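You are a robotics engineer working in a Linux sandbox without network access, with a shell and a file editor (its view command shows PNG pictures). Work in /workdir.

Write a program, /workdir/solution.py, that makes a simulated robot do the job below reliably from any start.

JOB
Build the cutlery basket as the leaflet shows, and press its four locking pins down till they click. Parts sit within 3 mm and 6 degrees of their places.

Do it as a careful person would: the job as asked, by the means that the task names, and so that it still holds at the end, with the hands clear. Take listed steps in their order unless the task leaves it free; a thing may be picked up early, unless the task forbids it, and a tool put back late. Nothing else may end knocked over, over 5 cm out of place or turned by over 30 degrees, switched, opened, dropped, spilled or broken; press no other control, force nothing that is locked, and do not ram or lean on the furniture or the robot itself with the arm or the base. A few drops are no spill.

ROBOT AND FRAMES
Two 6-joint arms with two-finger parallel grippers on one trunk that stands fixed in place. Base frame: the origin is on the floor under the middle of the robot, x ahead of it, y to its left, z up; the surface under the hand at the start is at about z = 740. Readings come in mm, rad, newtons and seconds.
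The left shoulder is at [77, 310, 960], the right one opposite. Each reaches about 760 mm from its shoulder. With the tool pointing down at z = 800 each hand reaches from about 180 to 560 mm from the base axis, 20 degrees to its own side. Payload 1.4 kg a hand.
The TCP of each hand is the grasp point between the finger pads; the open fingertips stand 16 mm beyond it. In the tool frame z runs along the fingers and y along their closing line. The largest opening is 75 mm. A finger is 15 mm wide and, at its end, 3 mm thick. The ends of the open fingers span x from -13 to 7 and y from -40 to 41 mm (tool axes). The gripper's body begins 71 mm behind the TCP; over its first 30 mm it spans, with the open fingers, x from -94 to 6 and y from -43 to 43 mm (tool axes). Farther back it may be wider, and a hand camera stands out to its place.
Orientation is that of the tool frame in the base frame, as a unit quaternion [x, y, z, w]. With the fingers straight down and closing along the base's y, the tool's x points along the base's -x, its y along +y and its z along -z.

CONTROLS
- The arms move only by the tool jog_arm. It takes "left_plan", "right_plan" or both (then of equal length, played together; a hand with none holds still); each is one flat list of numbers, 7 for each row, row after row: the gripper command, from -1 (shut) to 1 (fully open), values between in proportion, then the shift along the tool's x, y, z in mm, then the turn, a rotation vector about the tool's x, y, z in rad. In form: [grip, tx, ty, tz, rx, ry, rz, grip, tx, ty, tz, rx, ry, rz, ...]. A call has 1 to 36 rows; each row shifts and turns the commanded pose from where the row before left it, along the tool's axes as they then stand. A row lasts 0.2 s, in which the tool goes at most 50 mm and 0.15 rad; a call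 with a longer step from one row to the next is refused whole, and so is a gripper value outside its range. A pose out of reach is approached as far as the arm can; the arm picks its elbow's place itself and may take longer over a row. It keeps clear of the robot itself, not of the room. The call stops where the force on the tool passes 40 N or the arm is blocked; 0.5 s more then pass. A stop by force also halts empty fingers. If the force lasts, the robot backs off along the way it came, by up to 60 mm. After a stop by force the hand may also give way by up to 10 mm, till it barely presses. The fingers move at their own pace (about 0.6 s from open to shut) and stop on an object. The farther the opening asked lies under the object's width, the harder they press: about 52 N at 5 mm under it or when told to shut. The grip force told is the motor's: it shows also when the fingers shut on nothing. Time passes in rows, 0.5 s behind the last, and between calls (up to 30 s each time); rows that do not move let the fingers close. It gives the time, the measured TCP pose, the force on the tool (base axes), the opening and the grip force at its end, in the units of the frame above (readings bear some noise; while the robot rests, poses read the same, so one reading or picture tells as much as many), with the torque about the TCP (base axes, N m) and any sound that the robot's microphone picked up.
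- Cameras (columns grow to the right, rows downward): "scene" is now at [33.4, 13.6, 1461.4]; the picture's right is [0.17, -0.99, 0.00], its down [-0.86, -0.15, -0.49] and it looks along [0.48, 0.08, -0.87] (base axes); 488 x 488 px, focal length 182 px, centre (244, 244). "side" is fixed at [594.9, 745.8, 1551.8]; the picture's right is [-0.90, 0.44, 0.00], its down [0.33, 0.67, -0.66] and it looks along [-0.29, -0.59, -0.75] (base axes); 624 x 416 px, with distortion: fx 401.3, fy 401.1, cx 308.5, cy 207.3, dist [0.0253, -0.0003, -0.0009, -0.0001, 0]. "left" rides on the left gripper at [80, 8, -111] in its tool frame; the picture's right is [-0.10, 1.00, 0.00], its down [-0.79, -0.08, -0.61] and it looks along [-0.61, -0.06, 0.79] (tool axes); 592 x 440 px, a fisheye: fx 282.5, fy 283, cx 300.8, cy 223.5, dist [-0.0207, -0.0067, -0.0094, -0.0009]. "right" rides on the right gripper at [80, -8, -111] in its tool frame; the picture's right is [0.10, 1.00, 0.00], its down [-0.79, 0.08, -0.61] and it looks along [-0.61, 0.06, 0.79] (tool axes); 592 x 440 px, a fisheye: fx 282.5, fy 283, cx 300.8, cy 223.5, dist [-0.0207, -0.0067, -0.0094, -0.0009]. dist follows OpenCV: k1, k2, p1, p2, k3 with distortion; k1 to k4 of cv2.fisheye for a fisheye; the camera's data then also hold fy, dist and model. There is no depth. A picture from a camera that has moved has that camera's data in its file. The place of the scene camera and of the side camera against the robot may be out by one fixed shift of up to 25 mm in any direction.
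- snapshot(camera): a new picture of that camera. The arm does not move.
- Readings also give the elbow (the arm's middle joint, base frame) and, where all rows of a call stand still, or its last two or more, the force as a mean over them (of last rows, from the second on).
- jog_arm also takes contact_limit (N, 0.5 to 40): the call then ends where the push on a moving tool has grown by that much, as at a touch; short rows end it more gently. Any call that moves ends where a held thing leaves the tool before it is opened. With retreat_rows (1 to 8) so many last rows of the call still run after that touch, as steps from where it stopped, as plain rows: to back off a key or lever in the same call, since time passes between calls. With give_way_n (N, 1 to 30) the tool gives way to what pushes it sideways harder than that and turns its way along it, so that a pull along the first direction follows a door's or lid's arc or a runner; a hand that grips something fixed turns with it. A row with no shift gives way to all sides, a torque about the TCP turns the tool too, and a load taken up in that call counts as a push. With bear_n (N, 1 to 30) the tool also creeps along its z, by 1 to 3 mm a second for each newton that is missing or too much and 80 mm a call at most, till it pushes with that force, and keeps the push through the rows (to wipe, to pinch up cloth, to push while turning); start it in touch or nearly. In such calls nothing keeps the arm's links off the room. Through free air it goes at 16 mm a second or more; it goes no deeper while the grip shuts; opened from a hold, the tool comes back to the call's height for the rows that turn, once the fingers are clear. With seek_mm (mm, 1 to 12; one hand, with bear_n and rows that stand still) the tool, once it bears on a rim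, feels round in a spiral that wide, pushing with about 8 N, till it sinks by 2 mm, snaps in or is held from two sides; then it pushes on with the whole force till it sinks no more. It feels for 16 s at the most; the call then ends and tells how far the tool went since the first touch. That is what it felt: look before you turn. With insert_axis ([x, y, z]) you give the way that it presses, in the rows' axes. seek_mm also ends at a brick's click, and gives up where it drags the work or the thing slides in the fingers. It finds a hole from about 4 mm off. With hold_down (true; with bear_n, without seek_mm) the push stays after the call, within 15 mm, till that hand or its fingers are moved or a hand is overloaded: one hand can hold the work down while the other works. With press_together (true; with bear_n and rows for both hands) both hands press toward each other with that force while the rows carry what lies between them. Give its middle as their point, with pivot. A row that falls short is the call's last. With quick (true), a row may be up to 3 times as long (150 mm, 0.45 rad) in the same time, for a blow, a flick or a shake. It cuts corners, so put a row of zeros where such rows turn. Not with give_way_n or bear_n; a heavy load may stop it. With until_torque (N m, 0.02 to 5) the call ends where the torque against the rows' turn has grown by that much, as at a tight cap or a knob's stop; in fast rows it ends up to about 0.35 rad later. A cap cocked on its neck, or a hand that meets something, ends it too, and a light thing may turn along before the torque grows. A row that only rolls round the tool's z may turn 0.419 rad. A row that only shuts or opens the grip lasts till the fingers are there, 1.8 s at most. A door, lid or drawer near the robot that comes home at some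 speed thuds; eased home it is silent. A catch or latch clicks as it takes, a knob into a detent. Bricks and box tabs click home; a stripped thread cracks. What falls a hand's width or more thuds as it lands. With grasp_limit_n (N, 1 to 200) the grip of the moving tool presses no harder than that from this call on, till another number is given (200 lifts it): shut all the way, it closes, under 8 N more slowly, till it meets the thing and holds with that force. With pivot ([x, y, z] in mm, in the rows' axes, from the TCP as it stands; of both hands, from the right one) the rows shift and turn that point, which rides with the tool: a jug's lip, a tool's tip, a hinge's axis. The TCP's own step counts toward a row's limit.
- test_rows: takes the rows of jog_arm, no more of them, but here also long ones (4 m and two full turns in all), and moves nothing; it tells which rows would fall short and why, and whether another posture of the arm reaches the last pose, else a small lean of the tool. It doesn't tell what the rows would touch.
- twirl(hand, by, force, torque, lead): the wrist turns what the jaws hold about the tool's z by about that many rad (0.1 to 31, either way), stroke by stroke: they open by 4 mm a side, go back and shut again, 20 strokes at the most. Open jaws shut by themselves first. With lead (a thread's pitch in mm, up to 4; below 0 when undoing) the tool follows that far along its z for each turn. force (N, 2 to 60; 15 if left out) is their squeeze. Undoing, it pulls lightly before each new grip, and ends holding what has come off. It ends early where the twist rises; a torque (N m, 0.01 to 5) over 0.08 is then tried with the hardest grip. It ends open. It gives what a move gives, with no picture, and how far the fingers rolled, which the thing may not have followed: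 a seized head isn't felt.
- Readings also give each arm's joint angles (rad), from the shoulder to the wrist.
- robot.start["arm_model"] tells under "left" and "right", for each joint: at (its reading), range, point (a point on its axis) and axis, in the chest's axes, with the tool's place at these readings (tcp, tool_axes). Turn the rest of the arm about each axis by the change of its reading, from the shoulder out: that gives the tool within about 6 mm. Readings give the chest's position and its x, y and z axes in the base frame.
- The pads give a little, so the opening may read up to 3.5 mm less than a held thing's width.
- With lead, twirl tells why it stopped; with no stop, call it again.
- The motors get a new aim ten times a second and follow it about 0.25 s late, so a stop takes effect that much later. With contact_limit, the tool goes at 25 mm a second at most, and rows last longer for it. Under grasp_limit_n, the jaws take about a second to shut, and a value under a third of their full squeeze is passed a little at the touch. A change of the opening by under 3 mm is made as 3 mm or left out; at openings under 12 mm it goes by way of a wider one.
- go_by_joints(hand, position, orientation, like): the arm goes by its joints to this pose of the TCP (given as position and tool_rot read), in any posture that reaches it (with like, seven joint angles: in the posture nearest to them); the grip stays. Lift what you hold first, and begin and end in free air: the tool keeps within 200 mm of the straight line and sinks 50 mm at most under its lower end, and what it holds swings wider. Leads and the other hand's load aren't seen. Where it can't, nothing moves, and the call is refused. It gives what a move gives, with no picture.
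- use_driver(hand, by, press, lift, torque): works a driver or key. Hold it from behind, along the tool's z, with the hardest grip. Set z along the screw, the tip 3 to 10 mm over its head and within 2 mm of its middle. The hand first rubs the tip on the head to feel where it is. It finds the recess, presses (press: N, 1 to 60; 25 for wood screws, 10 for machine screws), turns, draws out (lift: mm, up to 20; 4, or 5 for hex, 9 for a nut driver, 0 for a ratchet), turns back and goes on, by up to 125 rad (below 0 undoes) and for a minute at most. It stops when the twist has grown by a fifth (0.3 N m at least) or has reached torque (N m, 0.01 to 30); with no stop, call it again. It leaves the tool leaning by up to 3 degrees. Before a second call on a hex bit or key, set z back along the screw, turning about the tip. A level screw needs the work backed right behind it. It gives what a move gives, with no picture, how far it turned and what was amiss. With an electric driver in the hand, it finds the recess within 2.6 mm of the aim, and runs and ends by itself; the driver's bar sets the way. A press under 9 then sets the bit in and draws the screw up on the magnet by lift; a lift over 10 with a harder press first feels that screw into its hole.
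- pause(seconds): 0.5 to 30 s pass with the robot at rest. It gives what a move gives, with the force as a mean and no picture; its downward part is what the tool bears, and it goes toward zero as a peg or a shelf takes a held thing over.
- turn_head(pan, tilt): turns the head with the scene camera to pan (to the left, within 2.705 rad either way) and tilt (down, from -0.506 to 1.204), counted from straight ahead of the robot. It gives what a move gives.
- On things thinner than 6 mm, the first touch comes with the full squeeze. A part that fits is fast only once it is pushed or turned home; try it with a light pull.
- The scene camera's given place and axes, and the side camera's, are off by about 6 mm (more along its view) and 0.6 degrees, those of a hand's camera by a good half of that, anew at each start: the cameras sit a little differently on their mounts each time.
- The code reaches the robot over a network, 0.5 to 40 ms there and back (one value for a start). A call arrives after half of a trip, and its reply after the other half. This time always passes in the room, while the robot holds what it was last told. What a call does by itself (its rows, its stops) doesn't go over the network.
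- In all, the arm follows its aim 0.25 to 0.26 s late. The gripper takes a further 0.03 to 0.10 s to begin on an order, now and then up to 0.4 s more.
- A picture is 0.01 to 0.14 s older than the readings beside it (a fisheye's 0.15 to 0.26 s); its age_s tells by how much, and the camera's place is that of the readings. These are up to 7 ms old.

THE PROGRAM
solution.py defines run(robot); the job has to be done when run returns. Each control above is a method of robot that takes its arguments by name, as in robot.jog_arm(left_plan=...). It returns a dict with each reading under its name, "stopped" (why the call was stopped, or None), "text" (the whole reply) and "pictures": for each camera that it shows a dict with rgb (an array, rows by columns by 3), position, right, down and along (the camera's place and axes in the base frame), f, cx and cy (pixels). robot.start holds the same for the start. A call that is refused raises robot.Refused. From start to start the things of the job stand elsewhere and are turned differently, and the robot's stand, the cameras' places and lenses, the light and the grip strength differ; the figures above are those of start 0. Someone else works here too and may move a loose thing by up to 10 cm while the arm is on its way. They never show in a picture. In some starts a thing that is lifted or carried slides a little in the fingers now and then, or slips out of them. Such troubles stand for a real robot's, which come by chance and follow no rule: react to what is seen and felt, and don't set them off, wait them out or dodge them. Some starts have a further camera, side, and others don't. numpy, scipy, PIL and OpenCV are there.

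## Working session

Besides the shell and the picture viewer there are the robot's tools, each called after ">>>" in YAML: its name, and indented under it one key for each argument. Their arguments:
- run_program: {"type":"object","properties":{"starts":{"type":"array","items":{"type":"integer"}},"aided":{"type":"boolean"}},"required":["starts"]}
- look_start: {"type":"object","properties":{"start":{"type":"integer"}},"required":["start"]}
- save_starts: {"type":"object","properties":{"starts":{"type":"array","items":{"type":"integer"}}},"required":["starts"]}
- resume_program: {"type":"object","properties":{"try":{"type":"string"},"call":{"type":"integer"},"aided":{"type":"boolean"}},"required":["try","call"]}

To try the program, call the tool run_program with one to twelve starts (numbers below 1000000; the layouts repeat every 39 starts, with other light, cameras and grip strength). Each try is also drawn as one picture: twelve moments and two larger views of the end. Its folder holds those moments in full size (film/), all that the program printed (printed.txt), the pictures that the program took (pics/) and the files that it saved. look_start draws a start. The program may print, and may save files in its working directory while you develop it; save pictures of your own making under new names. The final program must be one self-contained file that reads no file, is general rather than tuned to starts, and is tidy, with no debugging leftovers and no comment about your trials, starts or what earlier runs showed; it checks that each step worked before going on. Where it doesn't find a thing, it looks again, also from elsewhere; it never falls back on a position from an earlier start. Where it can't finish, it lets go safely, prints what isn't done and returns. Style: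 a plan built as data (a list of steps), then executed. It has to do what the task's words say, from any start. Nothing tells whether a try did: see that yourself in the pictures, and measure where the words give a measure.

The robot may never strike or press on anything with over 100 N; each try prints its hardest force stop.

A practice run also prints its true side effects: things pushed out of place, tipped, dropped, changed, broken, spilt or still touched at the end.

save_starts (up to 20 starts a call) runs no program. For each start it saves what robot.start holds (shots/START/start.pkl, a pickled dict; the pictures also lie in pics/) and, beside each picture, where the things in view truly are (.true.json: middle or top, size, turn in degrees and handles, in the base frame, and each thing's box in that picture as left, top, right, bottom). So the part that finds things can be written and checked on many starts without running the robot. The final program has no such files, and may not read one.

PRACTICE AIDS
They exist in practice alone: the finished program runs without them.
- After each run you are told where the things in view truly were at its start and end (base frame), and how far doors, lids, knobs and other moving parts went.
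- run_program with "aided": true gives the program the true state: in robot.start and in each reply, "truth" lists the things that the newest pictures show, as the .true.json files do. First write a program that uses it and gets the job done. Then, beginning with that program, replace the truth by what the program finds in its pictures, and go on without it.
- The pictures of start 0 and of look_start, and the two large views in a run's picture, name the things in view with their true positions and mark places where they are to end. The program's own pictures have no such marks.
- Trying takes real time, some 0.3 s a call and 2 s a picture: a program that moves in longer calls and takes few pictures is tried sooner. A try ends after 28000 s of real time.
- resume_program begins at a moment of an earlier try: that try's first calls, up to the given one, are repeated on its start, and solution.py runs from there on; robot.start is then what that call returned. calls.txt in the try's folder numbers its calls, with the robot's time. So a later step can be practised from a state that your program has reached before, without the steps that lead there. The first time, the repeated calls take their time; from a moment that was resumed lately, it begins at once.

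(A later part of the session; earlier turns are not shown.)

```bash
cd /workdir; cat src/i_work.py
```

```text
# ---------------------------------------------------------------- looking, taking and fitting

PARKED = np.array([-0.75, 0, 1.55, 1.3, 1.57, 0])
DODGES = [(0, 0), (0, 0), (1.3, 0), (-0.7, 1.1), (-0.7, -1.1), (1.1, 1.9), (-2.2, 0), (1.1, -1.9)]
SEATING_FORCE, PIN_PLAY = 6, 39
FINGERTIP = np.array([PAD_X, 0, 15.5])
PADS = at(PAD_X, 0, 6)
SLIDE_DOUBT = np.array([1.0, 0.05, 1.0, 0.002, 0.018, 0.002])
COCKED_DOUBT = np.array([2.5, 0.7, 2.5, 0.05, 0.07, 0.05])
STRAY_DOUBTS = {**dict.fromkeys((*CARRIERS, "rail"), doubts(8, 0.1, 0.0003, 0.04)),
                **dict.fromkeys(("long divider", "short divider"), doubts(4, 4, 0.08, 0.04)),
                **dict.fromkeys(("post", "pin"), doubts(4, 4, 0.18, 0.001))}


class Worker:
    """The skills of the two arms."""

    def __init__(self, robot):
        self.robot, self.world = robot, World()
        self.right, self.left = self.arms = [Arm(robot, side, self.world) for side in ("right", "left")]

    def other(self, arm):
        return self.left if arm is self.right else self.right

    def held(self, arm):
        return [thing for thing in self.world.things if thing.hand is arm]

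    def cargo(self, arm):
        return [(thing.shape, thing.own_pose) for thing in self.held(arm)]

    def obstacles(self, arm):
        return self.world.solids([arm, *self.held(arm)])

    def travel(self, arm, joints):
        if abs(joints - arm.joints).max() > 0.06:
            arm.glide(way_to(arm, joints, self.obstacles(arm), self.cargo(arm)))

    def park(self, arm):
        self.travel(arm, PARKED)

    def slacken(self, thing, amount):
        """The held thing may have slid in the fingers."""
        self.world.loosen(thing, amount * SLIDE_DOUBT, thing.hand.tool() @ PADS)

    def picture(self, arm):
        return self.world.view_of(arm, self.robot.snapshot(camera=arm.side)["pictures"][arm.side])

    def look(self, arm, suspects=()):
        """Fits all that a new picture shows, the held things last.

        Where a loose thing seems to have moved, or a suspect divider that shows its face, a second picture
        has to bear that out."""
        world, view = self.world, self.picture(arm)
        things = [thing for thing in world.things if not thing.hand and not thing.missing]
        rails = [rail for rail in world.of("rail") if rail in things and rail.base and rail.base.kind == "rail tray"]
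        facing = [thing for thing in suspects if abs(unit(thing.place - view.pose[:3, 3]) @ thing.pose[:3, 1]) > 0.4]
        loose = [thing for thing in things if not thing.base and thing.kind in STRAY_DOUBTS] + rails + facing
        strays = [thing for thing in loose if norm(thing.place - view.pose[:3, 3]) < 380
                  and world.witness(view, thing, STRAY_DOUBTS[thing.kind], 0.62)]
        if strays:
            view = self.picture(arm)
        for thing in strays:
            world.reconsider(view, thing, STRAY_DOUBTS[thing.kind], 0.62)
        world.see(view, things)
        for thing in self.held(self.other(arm)):
            if HANDLING[thing.kind].flat:
                world.reconsider(view, thing, 8 * SLIDE_DOUBT, 0.5, thing.hand.tool() @ PADS)
            world.see(view, [thing])
        for thing in self.held(arm):
            world.reconsider(view, thing, 8 * SLIDE_DOUBT, 0.62 if thing.kind == "post" else 0.42, arm.tool() @ PADS)
            world.see(view, [thing])
            if not HANDLING[thing.kind].flat and thing.fit.points > 25 and thing.fit.support < 0.35:
                self.try_cocked(view, thing)
        return view

    def try_cocked(self, view, thing):
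        """A round thing that doesn't show where it should may sit askew between the pads."""
        world, pose, cov = self.world, thing.own_pose, self.world.cov.copy()

        def backing(turn):
            cocked = PADS @ turned(turn) @ inverse(PADS) @ pose
            world.regrip(thing, cocked, adjoint(inverse(cocked) @ PADS) * COCKED_DOUBT)
            return world.backing([view], [thing]) - 0.25 * norm(turn)

        turns = combos(*[np.arange(-2, 3)] * 2) @ [0.14 * np.cross(Y, pose[:3, 2]), 0.2 * Y]
        if backing(max(turns, key=backing)) > 0.4:
            world.see(view, [thing])
        else:
            thing.own_pose, world.cov = pose, cov

    def look_at(self, arm, target, distance, **wishes):
        """A picture of a place, or None if the arm can't take one."""
        joints = vantage(arm, np.array(target, float), self.obstacles(arm), self.cargo(arm), distance, **wishes)
        if joints is None:
            return None
        self.travel(arm, joints)
        return self.look(arm)

    def watch(self, arm, target, depth, afresh):
        """Has the other hand's camera look from the side at work that goes so deep; gives that arm in a list if it can.

        Afresh, it keeps away from where it has looked so far."""
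        own, last = unit((target - arm.camera()[:3, 3]) * [1, 1, 0]), unit(target - self.other(arm).camera()[:3, 3])
        lower = Solids([(shape, moved(pose, -drop * Z)) for shape, pose in arm.parts() for drop in np.linspace(-35, depth + 15, 4)])
        try:
            seen = self.look_at(self.other(arm), target, 230, steepness=40 * DEG, keep_off=lower,
                                wish=lambda sights: 2 * dot(sights, own) ** 2 + 8 * afresh * np.exp(-8 * norm(sights - last) ** 2))
        except Trouble:
            seen = None
        return [self.other(arm)] if seen else []

    def expect(self, thing):
        """The last picture must have shown the thing, or what rests on it."""
        fits = [rider.fit for rider in self.world.family(thing) if not rider.lost]
        if sum(fit.points * (fit.support - 0.38) for fit in fits) < -2:
            thing.lost = not thing.hand
            raise Trouble(f"the {thing.kind} isn't where it was")

    def hover(self, arm, goal, points, slack, watchers=()):
        """Comes to rest at a pose that depends on what is seen there, keeping higher till the arm gets it right."""
        error = 6.0
        for _ in range(5):
            spare = np.clip(1.5 * (error - 1), 0, 8)
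            arm.run_in(raised(goal(), spare), points)
            error = norm(arm.miss(raised(goal(), spare), points) * [1, 1, 0.4]).max()
            for eye in (arm, *watchers):
                self.look(eye)
            if error < slack and norm(arm.miss(raised(goal(), spare), points)).max() < 3 * slack:
                break

    def take(self, errand):
        arm, thing, way, tips = errand.arm, errand.thing, HANDLING[errand.thing.kind], FINGERTIP[None]

        def goal(height=22):
            """However a round thing is seen to lean between the fingers, the tool leans as planned."""
            tool = thing.pose @ errand.grip
            lean = 0 if way.flat else rotvec(tool[:3, :3].T @ planned[:3, :3])[1]
            return raised(tool @ PADS @ turned(lean * Y) @ inverse(PADS), height)

        arm.errand, arm.gap, giver, lift = errand, errand.gap, thing.hand, lift_for(self.world, thing)
        self.world.turn_over(thing, errand.turn)
        planned = thing.pose @ errand.grip
        if not giver:
            self.park(self.other(arm))
        self.travel(arm, arm.joints_for(goal(HOVER + 15))[0])
        self.world.loosen(thing, doubts(0.5, 0.2, 0.003 if way.flat else 0.025, 0.003) * (1 if thing.base else 2))
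        self.look(arm)
        self.expect(thing)
        thing.misses.append(goal(0))
        self.hover(arm, goal, tips, np.clip((errand.gap - errand.width) / 7, 0.9, 1.8))
        self.expect(thing)
        arm.run_in(goal(), tips, 22)
        if norm(arm.miss(goal(0), tips)).max() > 6.5:
            raise Trouble(f"the fingers don't get round the {thing.kind}")
        arm.grip(0)
        if not arm.pinches():
            raise Trouble(f"the fingers have missed the {thing.kind}")
        thing.haunts = [thing.haunts[0] if giver else seat_of(thing), errand.seat]
        thing.misses.pop()
        self.world.hand_over(thing, arm, np.zeros(6))
        self.centre(thing, errand.grip)
        if giver:
            giver.grip(giver.errand.gap)
            giver.slide(giver.tool() @ at(z=-45))
            return
        if lift > way.lift:
            self.tug(arm, thing)
        self.lift(arm, lift, () if thing.haunts[0].base else (8, 16, 32))

    def tug(self, arm, thing):
        """Makes sure that a divider comes free of the basket; one that takes the basket along is left in it."""
        arm.rise(15)
        self.look(arm)
        try:
            self.expect(*self.world.of("basket"))
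        except Trouble:
            arm.rise(-15)
            arm.grip(arm.errand.gap)
            self.world.hand_over(thing, None, np.zeros(6))
            thing.lost = True
            raise

    def centre(self, thing, grip):
        """The pads have set the thing straight between them."""
        pose, flat = thing.own_pose, HANDLING[thing.kind].flat
        axis = pose[:3, :3] @ (grip[:3, 1] if flat else Z)
        turn = np.cross(axis, Y if flat else unit(axis * [1, 0, 1]))
        pivot = at(*apply(pose @ grip, (PAD_X, 0, 6)))
        pose = moved(pivot @ turned(turn) @ inverse(pivot) @ pose, -pivot[1, 3] * Y)
        spread = adjoint(inverse(pose) @ pivot) * [1.0, 0.3, 0.7, 0.012, 0.025, 0.012]
        self.world.regrip(thing, pose, spread * (4 if thing.kind == "basket" else 1))

    def lift(self, arm, height, reaches):
        """Goes up, and aside by one of the reaches where something overhangs."""
        shifts = np.vstack([0 * X] + [reach * spins(8)[:, :3, 0] for reach in reaches])
        heights = np.append(np.linspace(5, 35, 7), np.linspace(36, height, 6))
        steps = np.outer(heights, Z) + np.minimum(heights / 20, 1)[:, None] * shifts[:, None]
        paths, margins = arm.joints_for(moved(arm.tool(), steps))
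        gaps = clearance(arm, paths, arm.opening, self.obstacles(arm), self.cargo(arm))
        costs = (np.maximum(9 - gaps, 0) ** 2).mean(1) + 0.3 * norm(shifts) + 100 * (margins.min(1) < 0.02)
        arm.glide(paths[costs.argmin()], 20)

    def back_off(self, arm):
        """Goes up; an arm at the end of its reach has to come nearer for that."""
        if arm.joints_for(raised(arm.tool(), 40))[1] > 0:
            arm.rise(40)
        else:
            self.lift(arm, 40, (15, 30, 60))

    def carry(self, arm, thing, seat, gap):
        """Brings the held thing over a seat; gives the turn in which it will sit there."""
        way = HANDLING[thing.kind]
        turn, _ = Stances(arm, seat.pose, way.upright_turns, inverse(thing.own_pose)[None], [gap], seat.depth + HOVER,
                          self.world.solids([*self.arms, thing])).best(0)
        if turn is None:
            raise Trouble(f"the {arm.side} arm can't reach the seat of the {thing.kind}")
        turn = way.upright_turns[turn]
        self.park(self.other(arm))
        self.travel(arm, arm.joints_for(moved(seat.pose @ turn @ inverse(thing.own_pose), (seat.depth + HOVER) * Z))[0])
        if not arm.pinches():
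            raise Trouble(f"the {thing.kind} has slipped out")
        self.slacken(thing, 1.5)
        self.look(arm)
        if seat.base:
            self.expect(seat.base)
        return turn

    def set_down(self, arm, thing, seat, gap):
        """Puts the held basket down on the table, without much care for its place."""
        turn = self.carry(arm, thing, Seat(None, seat.pose), gap)
        arm.slide(moved(seat.pose @ turn @ arm.errand.grip, -3 * Z), 8)
        landed = at(*thing.place[:2], TABLE, yaw_of(thing.pose))
        arm.grip(gap)
        self.world.put(thing, landed, doubts(5, 0.2, 0.0005, 0.03))
        thing.haunts = []
        arm.rise(HOVER + 15)
        self.look(arm)
        self.expect(thing)

    def fit_in(self, arm, thing, seat, gap):
        """Slides the held thing into a seat, trying a little to each side where it meets the rim."""
        way, turn = HANDLING[thing.kind], self.carry(arm, thing, seat, gap)

        def goal(height, dodge=(0, 0)):
            return moved(seat.pose @ turn @ inverse(thing.own_pose), (*dodge, height))

        def points():
            return apply(thing.own_pose, way.points) if seat.catch else PADS[None, :3, 3]

        def watch(afresh=False):
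            return self.watch(arm, apply(goal(seat.depth), points()).mean(0) + (30 if seat.proud else 10) * Z, seat.depth, afresh)

        def sinks(depth):
            arm.push(3, points().mean(0))
            self.slacken(thing, 0.5)
            if seat.base:
                self.world.loosen(seat.base, doubts(0.6, 0.05, 0.0003, 0.003))
            for eye in [arm] + watchers:
                self.look(eye)
            return -arm.miss(goal(seat.depth - depth), points())[:, 2].min() < 2.5

        def slides():
            arm.push(0, points().mean(0), rests=0)
            arm.slide(goal(seat.depth - 20), 10)
            return sinks(16)

        watchers = watch() if seat.proud or way.flat else []
        for attempt, dodge in enumerate(DODGES):
            self.hover(arm, lambda: goal(seat.depth + 6, dodge), points(), 0.9, watchers)
            if watchers and attempt % 3 == 2:
                watchers = watch(afresh=True)
            elif seat.catch and not watchers and (attempt or self.world.doubt(thing, seat.base, way.points)[:2].max() > 0.7):
                watchers = watch()
            arm.run_in(goal(seat.depth + 1, dodge), points(), 1 + seat.catch)
            if sinks(seat.catch) and (not seat.proud or slides()) or not seat.catch:
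                break
            arm.rise(seat.depth + 20 + arm.miss(goal(0), points())[:, 2].max())
            self.slacken(thing, 1.5)
            for eye in watchers:
                self.look(eye)
        else:
            raise Trouble(f"the {thing.kind} won't go in")
        arm.heard = ""
        try:
            if seat.proud:
                arm.push(0, points().mean(0), rests=0)
                arm.slide(goal(seat.depth - PIN_PLAY), 10)
            if seat.catch:
                arm.push(SEATING_FORCE if seat.proud else 3, points().mean(0), rests=0)
                arm.slide(goal(-1), 10)
                arm.push(SEATING_FORCE, points().mean(0))
            arm.push(0, points().mean(0))
        finally:
            thing.locked = "snap" in arm.heard
            self.let_go(arm, thing, seat, turn, gap)
        for eye in watchers + [arm]:
            self.look(eye, [thing] * ("divider" in thing.kind))
        self.expect(thing)
        if not seat.catch:
            self.look_across(arm, thing, doubts(1, 1, 0.06, 0.001))
        elif not seat.holds(thing):
            thing.lost, thing.haunts = True, [seat]
            raise Trouble(f"the {thing.kind} isn't in its seat")

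    def let_go(self, arm, thing, seat, turn, gap):
        """A seat that has caught a thing tells its place better than the hand does."""
        if seat.catch:
            height = seat.misfit(thing)[:, 2].mean() - seat.proud
            self.world.put(thing, moved(seat.pose @ turn, np.clip(height, -seat.proud, seat.depth) * Z), doubts(0.4, 2.5, 0.012, 0.003), seat.base)
            self.world.loosen(seat.base, doubts(1.5, 0.05, 0.0003, 0.006))
        else:
            self.world.hand_over(thing, None, doubts(3, 3, 0.1, 0.001))
        thing.haunts = []
        arm.grip(gap)
        arm.rise(HOVER)

    def look_across(self, arm, thing, sigmas):
        """A look from the side tells how a thing leans and how deep it sits."""
        divider = "divider" in thing.kind
        lengthwise = thing.pose[:2, 0 if divider else 2]
        self.park(self.other(arm))
        self.world.loosen(thing, sigmas)
        if self.look_at(arm, thing.place + 70 * divider * Z, 210, steepness=50 * DEG,
                        wish=lambda sights: 6 * (sights[:, :2] @ lengthwise) ** 2):
            self.expect(thing)

    def pass_on(self, arm, thing, seat, gap):
        """Holds a thing up, and has the other hand take it from there."""
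        self.carry(arm, thing, seat, gap)
        if not self.transfer([thing], seat.onward):
            raise Trouble(f"the {seat.taker.side} hand can't take the {thing.kind} over")

    def deliver(self, errand, seat):
        skill = self.pass_on if seat.taker else self.set_down if errand.thing.kind == "basket" else self.fit_in
        skill(errand.arm, errand.thing, seat, errand.gap)

    def transfer(self, things, seats, limit=np.inf):
        """Takes one of the things to one of the seats; tells whether a hand can do that at a cost under the limit."""
        idle = [arm for arm in self.arms if not self.held(arm)]
        errand = best_errand(self.world, idle, things, seats, limit) if things and seats else None
        if errand:
            self.take(errand)
            self.deliver(errand, errand.seat)
        return bool(errand)

    def press_stance(self, thing, place):
        """The arm and the tool's pose to press on a place; leaning fingers skid ahead, so they start short of it."""
        tilts = np.array([0, -12, 12, -24, 24, -36, 36]) * DEG
        grips = np.array([moved(pinch(0 * Z, tilt, FINGERTIP[2]), 6 * abs(tilt) * Z) for tilt in tilts])
        options = []
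        for arm in self.arms:
            stances = Stances(arm, at(*place), spins(12), grips, 0 * tilts, HOVER, self.world.solids([*self.arms, thing]))
            for grip in range(len(grips)):
                turn, cost = stances.best(grip)
                options.append((cost + 0.4 * grip, arm, stances.poses[grip, turn or 0]))
        cost, *stance = min(options, key=lambda option: option[0])
        if cost == np.inf:
            raise Trouble(f"no hand can press on the {thing.kind}")
        return stance

    def press(self, thing, seat, end, forces):
        """Presses one end of a thing down its seat with the shut fingertips, harder and harder till it snaps."""
        spot, tip = HANDLING[thing.kind].spots[end], FINGERTIP
        arm, pose = self.press_stance(thing, apply(thing.pose, spot))
        stance = moved(pose, -apply(thing.pose, spot))

        def goal(height):
            return moved(stance, apply(thing.pose, spot) + height * Z)

        self.park(self.other(arm))
        arm.gap = 40
        self.travel(arm, arm.joints_for(goal(HOVER))[0])
        self.world.loosen(thing, doubts(0.3, 0.5 + seat.misfit(thing)[end, 2] / 8, 0.015, 0.001))
        self.look(arm)
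        thing.haunts = [seat]
        self.expect(thing)
        arm.grip(0)
        for _ in range(3):
            arm.run_in(goal(8), tip[None])
            if norm(arm.miss(goal(8), tip)) < 2:
                break
        arm.run_in(goal(2), tip[None], 5)
        arm.heard, forces, sunk, travel = "", list(forces), 0.0, max(seat.misfit(thing)[end, 2], 0)
        while forces and "snap" not in arm.heard:
            arm.push(forces[0], tip, rests=0)
            arm.slide(goal(-min(sunk + 14, travel + 2)), 4)
            *aside, depth = arm.miss(goal(0), tip)
            if np.hypot(*aside) > 15 or depth > travel + 10:
                break
            forces, sunk = forces[int(depth < sunk + 3):], max(depth, sunk)
        thing.locked |= "snap" in arm.heard
        thing.own_pose = moved(thing.pose, -(travel if thing.locked else min(sunk, travel)) * Z)
        self.world.loosen(thing, doubts(0.3, 2 if thing.locked else 2 + travel / 4, 0.012, 0.003))
        self.world.loosen(thing.root, doubts(1, 0.05, 0.0003, 0.004))
        arm.push(0, tip, rests=0)
        arm.rise(HOVER + arm.miss(goal(0), tip)[2])
        arm.grip(40)
        self.look(arm)
        self.expect(thing)
        thing.haunts = []
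```

```bash
cd /workdir; cat src/j_job.py
```

```text
# ---------------------------------------------------------------- the job

LOOKS = {"right": [(330, -350), (500, -350), (500, -50), (350, -50)], "left": [(330, 300), (500, 300), (450, 100)]}
NEAR_EDGE, FAR_EDGE, SHIFT_REACH = (200, -650), (800, 600), 104
PIN_PROUD = 10.0
PRESS_FORCES = (9, 14, 19, 24, 30)
COST_LIMITS = (14, 20, np.inf)


def slab(top):
    """Stands for whatever may lie on the table unseen."""
    shape = Shape(DARK)
    shape.solid((0, -900, 700), (1200, 900, top))
    return shape, np.eye(4)


def fallen_top(kind):
    """How high a fallen thing may reach; a flat one can come to stand on the basket."""
    return 880 if kind in FACES else 822


class Job(Worker):
    """The steps of the job.  Each does only what is still missing, so it can be tried again."""

    def __init__(self, robot):
        super().__init__(robot)
        self.dice, self.setbacks, self.views = np.random.default_rng(0), 0, []
        self.basket = self.rail_tray = None

    def scan(self, arm, targets, distance, unseen, **wishes):
        """Pictures of places on the table; after a setback they are taken from elsewhere."""
        if len(targets):
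            self.park(self.other(arm))
        self.world.fixtures += unseen
        try:
            astray = self.dice.normal(size=(len(targets), 2)) * 25 * min(self.setbacks, 2)
            views = [self.look_at(arm, (*target, TABLE + 20), distance, **wishes) for target in targets + astray]
        finally:
            del self.world.fixtures[1:]
        return [view for view in views if view]

    def survey(self):
        world = self.world
        world.forget()
        unseen = [slab(850)] + [(SHAPES["leaflet"], at(530, y, TABLE) @ turned(LEAFLET_LEAN * Y)) for y in (-200, 200)]
        for arm in self.arms:
            arm.reset_aim()
        self.views = [view for arm in self.arms for view in self.scan(arm, LOOKS[arm.side], 330, unseen)]
        for kind in GUESSES:
            thing = world.add(kind, np.eye(4), np.ones(6))
            if not discover(world, self.views, thing):
                raise Trouble(f"the {kind} isn't found")
            if kind == "long divider":
                tray = self.add_tray("divider tray", thing, -CLIP_ROWS[1], doubts(1.5, 0.1, 0.0003, 0.01))
                for y in np.delete(CLIP_ROWS, 1):
                    world.add("long divider" if y < 0 else "short divider", tray.pose @ at(0, y, TRAY_FLOOR),
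                              doubts(1.5, 0.3, 0.02, 0.01), tray)
                self.settle_rows(tray)
            if kind == "rail":
                self.rail_tray = tray = self.add_tray("rail tray", thing, 0, doubts(2, 0.1, 0.0003, 0.02))
                for x in RACK_HOLES:
                    world.add("pin", tray.pose @ at(x, PIN_RACK_Y, 8), doubts(0.7, 0.5, 0.03, 0.001), tray)
            world.study(self.views, world.things[world.things.index(thing):])
        if min(world.backing([view], world.things) for view in self.views) < 0.4 - 0.08 * self.setbacks:
            raise Trouble("the pictures of the table don't agree")
        self.basket = world.of("basket")[0]
        for _ in range(4):
            world.add("post", self.rail_tray.pose @ at(25, 50), np.ones(6)).lost = True

    def add_tray(self, kind, part, y, sigmas):
        tray = self.world.add(kind, part.pose @ at(0, y, -TRAY_FLOOR), sigmas, part)
        part.base, tray.base = tray, None
        return tray

    def settle_rows(self, tray):
        """The divider that was found may be either of the two yellow ones."""
        options, scores = [tray.pose @ at(0, y) for y in CLIP_ROWS[1:4]], []
        for pose in options:
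            self.world.put(tray, pose, doubts(3, 0.1, 0.0003, 0.015))
            scores.append(self.world.backing(self.views, self.world.family(tray)))
        self.world.put(tray, options[np.argmax(scores)], doubts(4, 0.1, 0.0003, 0.02))
        for divider in self.world.family(tray):
            self.world.loosen(divider, doubts(1.2, 0, 0.015, 0.008))

    def known(self):
        return self.world.placed(self.arms)

    def lost(self, kind):
        return [thing for thing in self.world.of(kind) if thing.lost]

    def count_posts(self):
        """Finds the posts: those in the rack, then those that lie or stand about."""
        world, tray = self.world, self.rail_tray
        views = self.scan(self.right, apply(tray.pose, [(-50, 60, 0), (70, 60, 0)])[:, :2], 250, [slab(822)])
        for seat in self.free(self.rack_seats(), "post"):
            score, pose = try_shape(views + self.views[:4], SHAPES["post"], seat.pose, POST_DOUBT, Solids(self.known()))
            for post in self.lost("post")[:int(score > 0.48 and norm(pose[:3, 3] - seat.pose[:3, 3]) < 5)]:
                world.put(post, seat.pose, doubts(0.7, 0.3, 0.01, 0.001), tray)
                post.lost = False
        for view in views:
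            world.see(view, [post for post in world.of("post") if not post.lost])
        self.search("post", tray.place[:2] + (25, 50), (215, 170), views)

    def search(self, kind, middle, reach, views):
        """Looks for the lost parts of a kind round a place, and looks again where it is in doubt."""
        reach = np.add(reach, 50 * min(self.setbacks, 3))
        low, high = np.maximum(middle - reach, NEAR_EDGE), np.minimum(middle + reach, FAR_EDGE)
        targets = low + (high - low) * [(0.15, 0.28), (0.15, 0.8), (0.5, 0.8), (0.82, 0.8), (0.82, 0.28)]
        for bar, steepness in ((0.75, 90), (0.68, 65), (0.55, 90)):
            lost = self.lost(kind)
            if not lost:
                return
            for arm, own in ((self.right, targets[:, 1] < 150), (self.left, targets[:, 1] >= 150)):
                views = views + self.scan(arm, targets[own], 250, [slab(fallen_top(kind))], steepness=steepness * DEG)
            found = FINDERS[kind](kind, views, low, high, self.known())[:len(lost) + 1]
            for thing, (score, pose) in zip(lost, found):
                if score > bar:
                    self.world.put(thing, pose, doubts(2, 2.5, 0.05, 0.02 * (kind in FACES)))
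                    thing.lost, thing.haunts, thing.misses = False, [], []
            targets = np.array([pose[:2, 3] for score, pose in found if score <= bar] or [middle])
        if self.lost(kind):
            raise Trouble(f"a {kind} isn't found")

    def rack_seats(self):
        return [Seat(self.rail_tray, at(x, POST_RACK_Y, POST_RACK_HIGH + SHOULDER_AT), SPIGOT, 7) for x in RACK_HOLES]

    def stages(self, kind):
        """Places to change the grip.  A flat thing is held up between the arms; a post or pin
        is leant on the rail or the pin rack, or laid down in the open."""
        tray, solids = self.rail_tray, self.world.solids(self.arms)
        if kind in FACES:
            return [Seat(None, at(x, 0, 900, yaw * DEG) @ turned(-taker.outward * lean * DEG * X), taker=taker)
                    for taker in self.arms for x, yaw, lean in combos((400,), (-40, -20, 0, 20, 40), (30,)) if kind != "rail"]
        if kind == "post":
            leaning = [at(x, 80, 25.5) @ turned(-64 * DEG * X) for x in RACK_HOLES]
            leaning += [at(-112, y, 25.5) @ turned(-64 * DEG * Y) for y in (-62, 62)]
            lying, headings = at(z=POST_RADIUS) @ turned(90 * DEG * Y), spins(8)[:4]
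        else:
            feet = [at(x, -108, 7, 90 * DEG) for x in (-50, 0, 50)] + [at(-159, PIN_RACK_Y, 7), at(159, PIN_RACK_Y, 7, np.pi)]
            leaning = [foot @ turned(55.5 * DEG * Y) for foot in feet]
            lying, headings = at(-60, 0, PIN_RADIUS) @ turned(84.7 * DEG * Y), spins(8)
        stages = [Seat(tray, pose) for pose in leaning if all(
            norm(thing.place - (tray.pose @ pose)[:3, 3]) > 32 for thing in self.world.of(kind))]
        spots = tray.place * [1, 1, 0] + combos(np.arange(-110, 140, 12), np.arange(190, 520, 12), [TABLE])
        room = np.minimum(solids.distance(spots + 12 * Z), 90) - abs(spots[:, 1]) / 20
        return stages + [Seat(None, at(*spots[room.argmax()]) @ heading @ lying) for heading in headings if room.max() > 35]

    def seats(self, kind):
        """The basket's seats for a kind of part, those farthest from the robot first."""
        basket, top = self.basket, BASKET_HIGH + 2 * SHOULDER_AT
        return sorted({
            "long divider": [Seat(basket, at(0, y, FLOOR), BASKET_HIGH - FLOOR, 9) for y in LONG_SLOTS],
            "short divider": [Seat(basket, at(x, 0, FLOOR, np.pi / 2), BASKET_HIGH - FLOOR, 9) for x in SHORT_SLOTS],
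            "post": [Seat(basket, at(*corner, BASKET_HIGH + SHOULDER_AT), SPIGOT, 7) for corner in CORNERS],
            "rail": [Seat(basket, at(z=top), SPIGOT, 7)],
            "pin": [Seat(basket, at(*corner, top + RAIL_HIGH + HEAD_HIGH - PIN_LONG + PIN_PROUD),
                         PIN_LONG - HEAD_HIGH - PIN_PROUD - 1.5, 8, PIN_PROUD) for corner in CORNERS],
        }[kind], key=lambda seat: -seat.pose[0, 3])

    def free(self, seats, kind):
        return [seat for seat in seats if not any(map(seat.holds, self.world.of(kind)))]

    def spare(self, seats, kind):
        return [thing for thing in self.world.of(kind) if not any(seat.holds(thing) for seat in seats)]

    def fill(self, things, seats, limits):
        """Takes one of the things to a seat, or puts it down where it can be gripped better; tells whether it could."""
        kind, stages = things[0].kind, []
        for limit in limits:
            if self.transfer(things, seats[:1], limit) or self.transfer(things, seats[1:], limit):
                return True
            if not stages:
                stages = self.stages(kind)
                for stage in stages:
                    onward = best_errand(self.world, [stage.taker] if stage.taker else self.arms, [Thing(kind, stage.pose, None, None)], seats[:2], 18)
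                    stage.toll, stage.onward = onward.cost / 2 if onward else np.inf, seats
            if self.transfer(things, [stage for stage in stages if stage.toll < limit], 0.9 * limit):
                return True
        return False

    def gather_posts(self, count, limits):
        """Stands loose posts in the rack till it holds so many, or none of them can be taken at these costs."""
        rack = self.rack_seats()
        for _ in range(6):
            loose = self.spare(rack, "post")
            if len(loose) <= 4 - count or not self.fill(loose, self.free(rack, "post"), limits):
                return

    def building_sites(self):
        """Places for the basket, the handiest first; None stands for where it is."""
        basket = self.basket
        front = min(apply(tray.pose, np.insert(combos((-1, 1), (-1, 1)) * TRAY_HALF, 2, 0, axis=1))[:, 0].min()
                    for tray in self.world.of("rail tray", "divider tray"))
        sites = np.array([at(x, y, TABLE, yaw) for x, y, yaw in combos(
            np.arange(320, 560, 15), basket.place[1] + np.arange(-75, 76, 15), np.arange(-60, 120, 15) * DEG)])
        rim = apply(sites, basket.shape.edges[np.isclose(basket.shape.edges[:, 2], 0.7), :3][::2] + 6 * Z)
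        sites, rim = (each[rim[..., 0].min(1) > max(front - 10, 225)] for each in (sites, rim))
        sites = sites[self.world.solids([*self.arms, basket]).distance(rim).min(1) > 12]
        sites = np.vstack([[basket.pose], sites[np.argsort(sites[:, 0, 3])][:250]])
        turns = wrap(np.arctan2(sites[:, 1, 0], sites[:, 0, 0]) - yaw_of(basket.pose), np.pi)
        costs = 1.0 + norm(sites[:, :3, 3] - basket.place) / 200 + abs(turns)
        costs[0] = -1.0
        for post in self.spare(self.rack_seats(), "post"):
            gaps = norm(np.maximum(abs(apply(inverse(sites), [post.place])[:, 0, :2]) - BASKET_HALF, 0))
            costs += np.maximum(110 - gaps, 0) / 12
        for kind in ("long divider", "short divider", "rail", "pin"):
            way, starts = HANDLING[kind], np.array([thing.pose for thing in self.world.of(kind)])
            picks = [way.costs + reach_costs(arm, way, starts, way.lift).max(0) for arm in self.arms]
            for seat in self.seats(kind):
                costs += np.min([(pick + reach_costs(arm, way, sites @ seat.offset, seat.depth + HOVER)).min(1)
                                 for arm, pick in zip(self.arms, picks)], 0)
        return [sites[i] if i else None for i in np.argsort(costs)[:8]]

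    def bring_basket(self):
        for site in self.building_sites():
            if site is None or self.transfer([self.basket], [Seat(None, site)]):
                return

    def install(self, kind, count):
        """Fits parts of a kind till the basket holds so many."""
        seats = self.seats(kind)
        for _ in range(5):
            free, spare = self.free(seats, kind), self.spare(seats, kind)
            if len(seats) - len(free) >= count:
                return self.settle(kind) if kind != "pin" else None
            if not spare:
                self.world.of(kind)[self.setbacks % len(seats)].lost = True
                raise Trouble(f"a {kind} is missing")
            spare = [thing for thing in spare if kind in FACES and "tray" not in thing.root.kind] or spare
            if not self.fill(spare, free, COST_LIMITS):
                spare[self.setbacks % len(spare)].lost = True
                raise Trouble(f"no hand can take a {kind} to its seat")
        raise Trouble(f"the {kind} doesn't stay in its seat")

    def seated(self, kind):
        return [(thing, seat) for seat in self.seats(kind) for thing in self.world.of(kind) if seat.holds(thing)]

    def settle(self, kind):
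        """Presses down what stands too high, also when seen from the side."""
        for thing, seat in self.seated(kind):
            for _ in range(3):
                if seat.misfit(thing)[:, 2].max() >= 2.5 + self.setbacks:
                    self.look_across(self.left if thing.place[1] > 0 else self.right, thing, doubts(0.3, 2.5, 0.012, 0.001))
                heights = seat.misfit(thing)[:, 2]
                if heights.max() < 2.5 + self.setbacks:
                    break
                self.press(thing, seat, heights.argmax(), PRESS_FORCES[:2 + self.setbacks])
            else:
                raise Trouble(f"the {kind} doesn't go right down")

    def lock_pins(self, count):
        """Presses pins down till so many have clicked."""
        for pin, seat in self.seated("pin")[:count]:
            if not pin.locked:
                self.press(pin, seat, 0, PRESS_FORCES)
                pin.locked |= pin.fit.used and seat.misfit(pin)[0, 2] < 1 and self.setbacks > 2
                if not pin.locked:
                    raise Trouble("a pin hasn't clicked")

    def inspect(self):
        """Looks at the finished basket from both sides."""
        for arm in self.arms:
            self.park(self.other(arm))
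            self.look_at(arm, self.basket.place + 100 * Z, 280, steepness=65 * DEG)
        for kind, count in PARTS[:-1]:
            if self.free(self.seats(kind), kind):
                raise Trouble(f"a {kind} is out of its seat")
        self.install(*PARTS[-1])
        self.lock_pins(4)

    def withdraw(self):
        for arm in self.arms:
            self.park(arm)

    def look_round(self, thing, haunts):
        """Pictures from above and aslant of the places where a lost thing has been."""
        places = [thing.place[:2]]
        for seat in haunts:
            if min(norm(seat.pose[:2, 3] - place) for place in places) > 80:
                places.append(seat.pose[:2, 3])
        top = max(apply(rider.pose, rider.shape.balls()[:, :3])[:, 2].max() for rider in self.world.family(thing.root))
        unseen, views = [slab(fallen_top(thing.kind) if thing.haunts else max(822, top + 15))], []
        for arm in sorted(self.arms, key=lambda arm: 300 * len(self.held(arm)) - arm.outward * thing.place[1]):
            for steepness in (90, 55) if len(views) < 2 else ():
                views += self.scan(arm, np.array(places), 300 if thing.root.kind in CARRIERS else 250, unseen, steepness=steepness * DEG)
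        if not views:
            raise Trouble(f"no camera can look for the {thing.kind}")
        return views

    def find_again(self, thing):
        """Looks for a lost thing where it has been, and then round about."""
        world, root, haunts = self.world, thing.root, thing.haunts or [seat_of(thing)]
        views = self.look_round(thing, haunts)
        if root is not thing and world.backing(views, [root]) < 0.45:
            sweep(world, views, root, seat_of(root), SHIFT_REACH)
        reaches = (0,) if thing.kind in FINDERS else (0, SHIFT_REACH)
        if any(sweep(world, views, thing, seat, reach) for reach in reaches for seat in haunts):
            thing.lost, thing.haunts = False, []
        elif thing.kind in FINDERS:
            places = np.array([thing.place[:2]] + [seat.pose[:2, 3] for seat in haunts])
            self.search(thing.kind, places.mean(0), np.ptp(places, axis=0) / 2 + SHIFT_REACH + 20, views)
        else:
            raise Trouble(f"the {thing.kind} is lost")
        for view in views:
            world.see(view, world.family(thing.root))

    def recover(self):
        """Frees the arms, finds what is lost, and fits or puts back what a hand still holds."""
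        for arm in self.arms:
            for thing in self.held(arm):
                if not arm.pinches():
                    self.world.hand_over(thing, None, np.zeros(6))
                    thing.lost = True
            if not self.held(arm):
                arm.grip(max(arm.gap, 32))
            for least in (12, 6, 6):
                if clearance(arm, arm.joints, arm.gap, self.world.solids(self.arms + self.held(arm)), self.cargo(arm)) < least:
                    self.back_off(arm)
            arm.reset_aim()
        if self.setbacks > 1:
            self.world.mistrust()
        for thing in self.world.things:
            if thing.lost:
                self.find_again(thing)
        for arm in self.arms:
            for thing in self.held(arm):
                self.deliver(arm.errand, arm.errand.seat if self.setbacks < 3 else thing.haunts[0])

    def attempt(self, step, *arguments):
        """Tries a step till it has worked; tells whether it has."""
        for self.setbacks in range(7):
            try:
                self.world.daring = min(self.setbacks, 3)
                if self.setbacks:
                    self.recover()
                step(self, *arguments)
                return True
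            except (Trouble, self.robot.Refused) as trouble:
                print(f"Setback: {trouble}")
        return False

    def give_up(self):
        """Lowers what a hand still holds till it rests, lets go and withdraws."""
        for arm in self.arms:
            for thing in self.held(arm):
                for _ in range(60):
                    goal = moved(arm.tool(), -8 * Z)
                    arm.slide(goal)
                    if norm(arm.miss(goal, FINGERTIP)) > 5:
                        break
                self.world.hand_over(thing, None, np.zeros(6))
                arm.grip(40)
                arm.rise(50)
        self.withdraw()


PARTS = (("long divider", 2), ("short divider", 3), ("post", 4), ("rail", 1), ("pin", 4))
PLAN = [
    ("find the basket, the trays and their parts", Job.survey),
    ("find the posts", Job.count_posts),
    *((f"rack post {count} if it is easy to take", Job.gather_posts, count, COST_LIMITS[:2]) for count in range(1, 5)),
    ("bring the basket within reach", Job.bring_basket),
    *((f"rack post {count}", Job.gather_posts, count, COST_LIMITS) for count in range(1, 5)),
    *((f"fit {kind} {count} of {total}", Job.install, kind, count) for kind, total in PARTS for count in range(1, total + 1)),
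    *((f"press pin {count} of 4 till it clicks", Job.lock_pins, count) for count in range(1, 5)),
    ("check the basket", Job.inspect),
    ("take the hands away", Job.withdraw),
]


def run(robot):
    job = Job(robot)
    for done, (_, *step) in enumerate(PLAN):
        if not job.attempt(*step):
            print("Not done: " + "; ".join(text for text, *_ in PLAN[done:]))
            job.attempt(Job.give_up)
            return
    print("The basket is built and its four pins are locked.")
```

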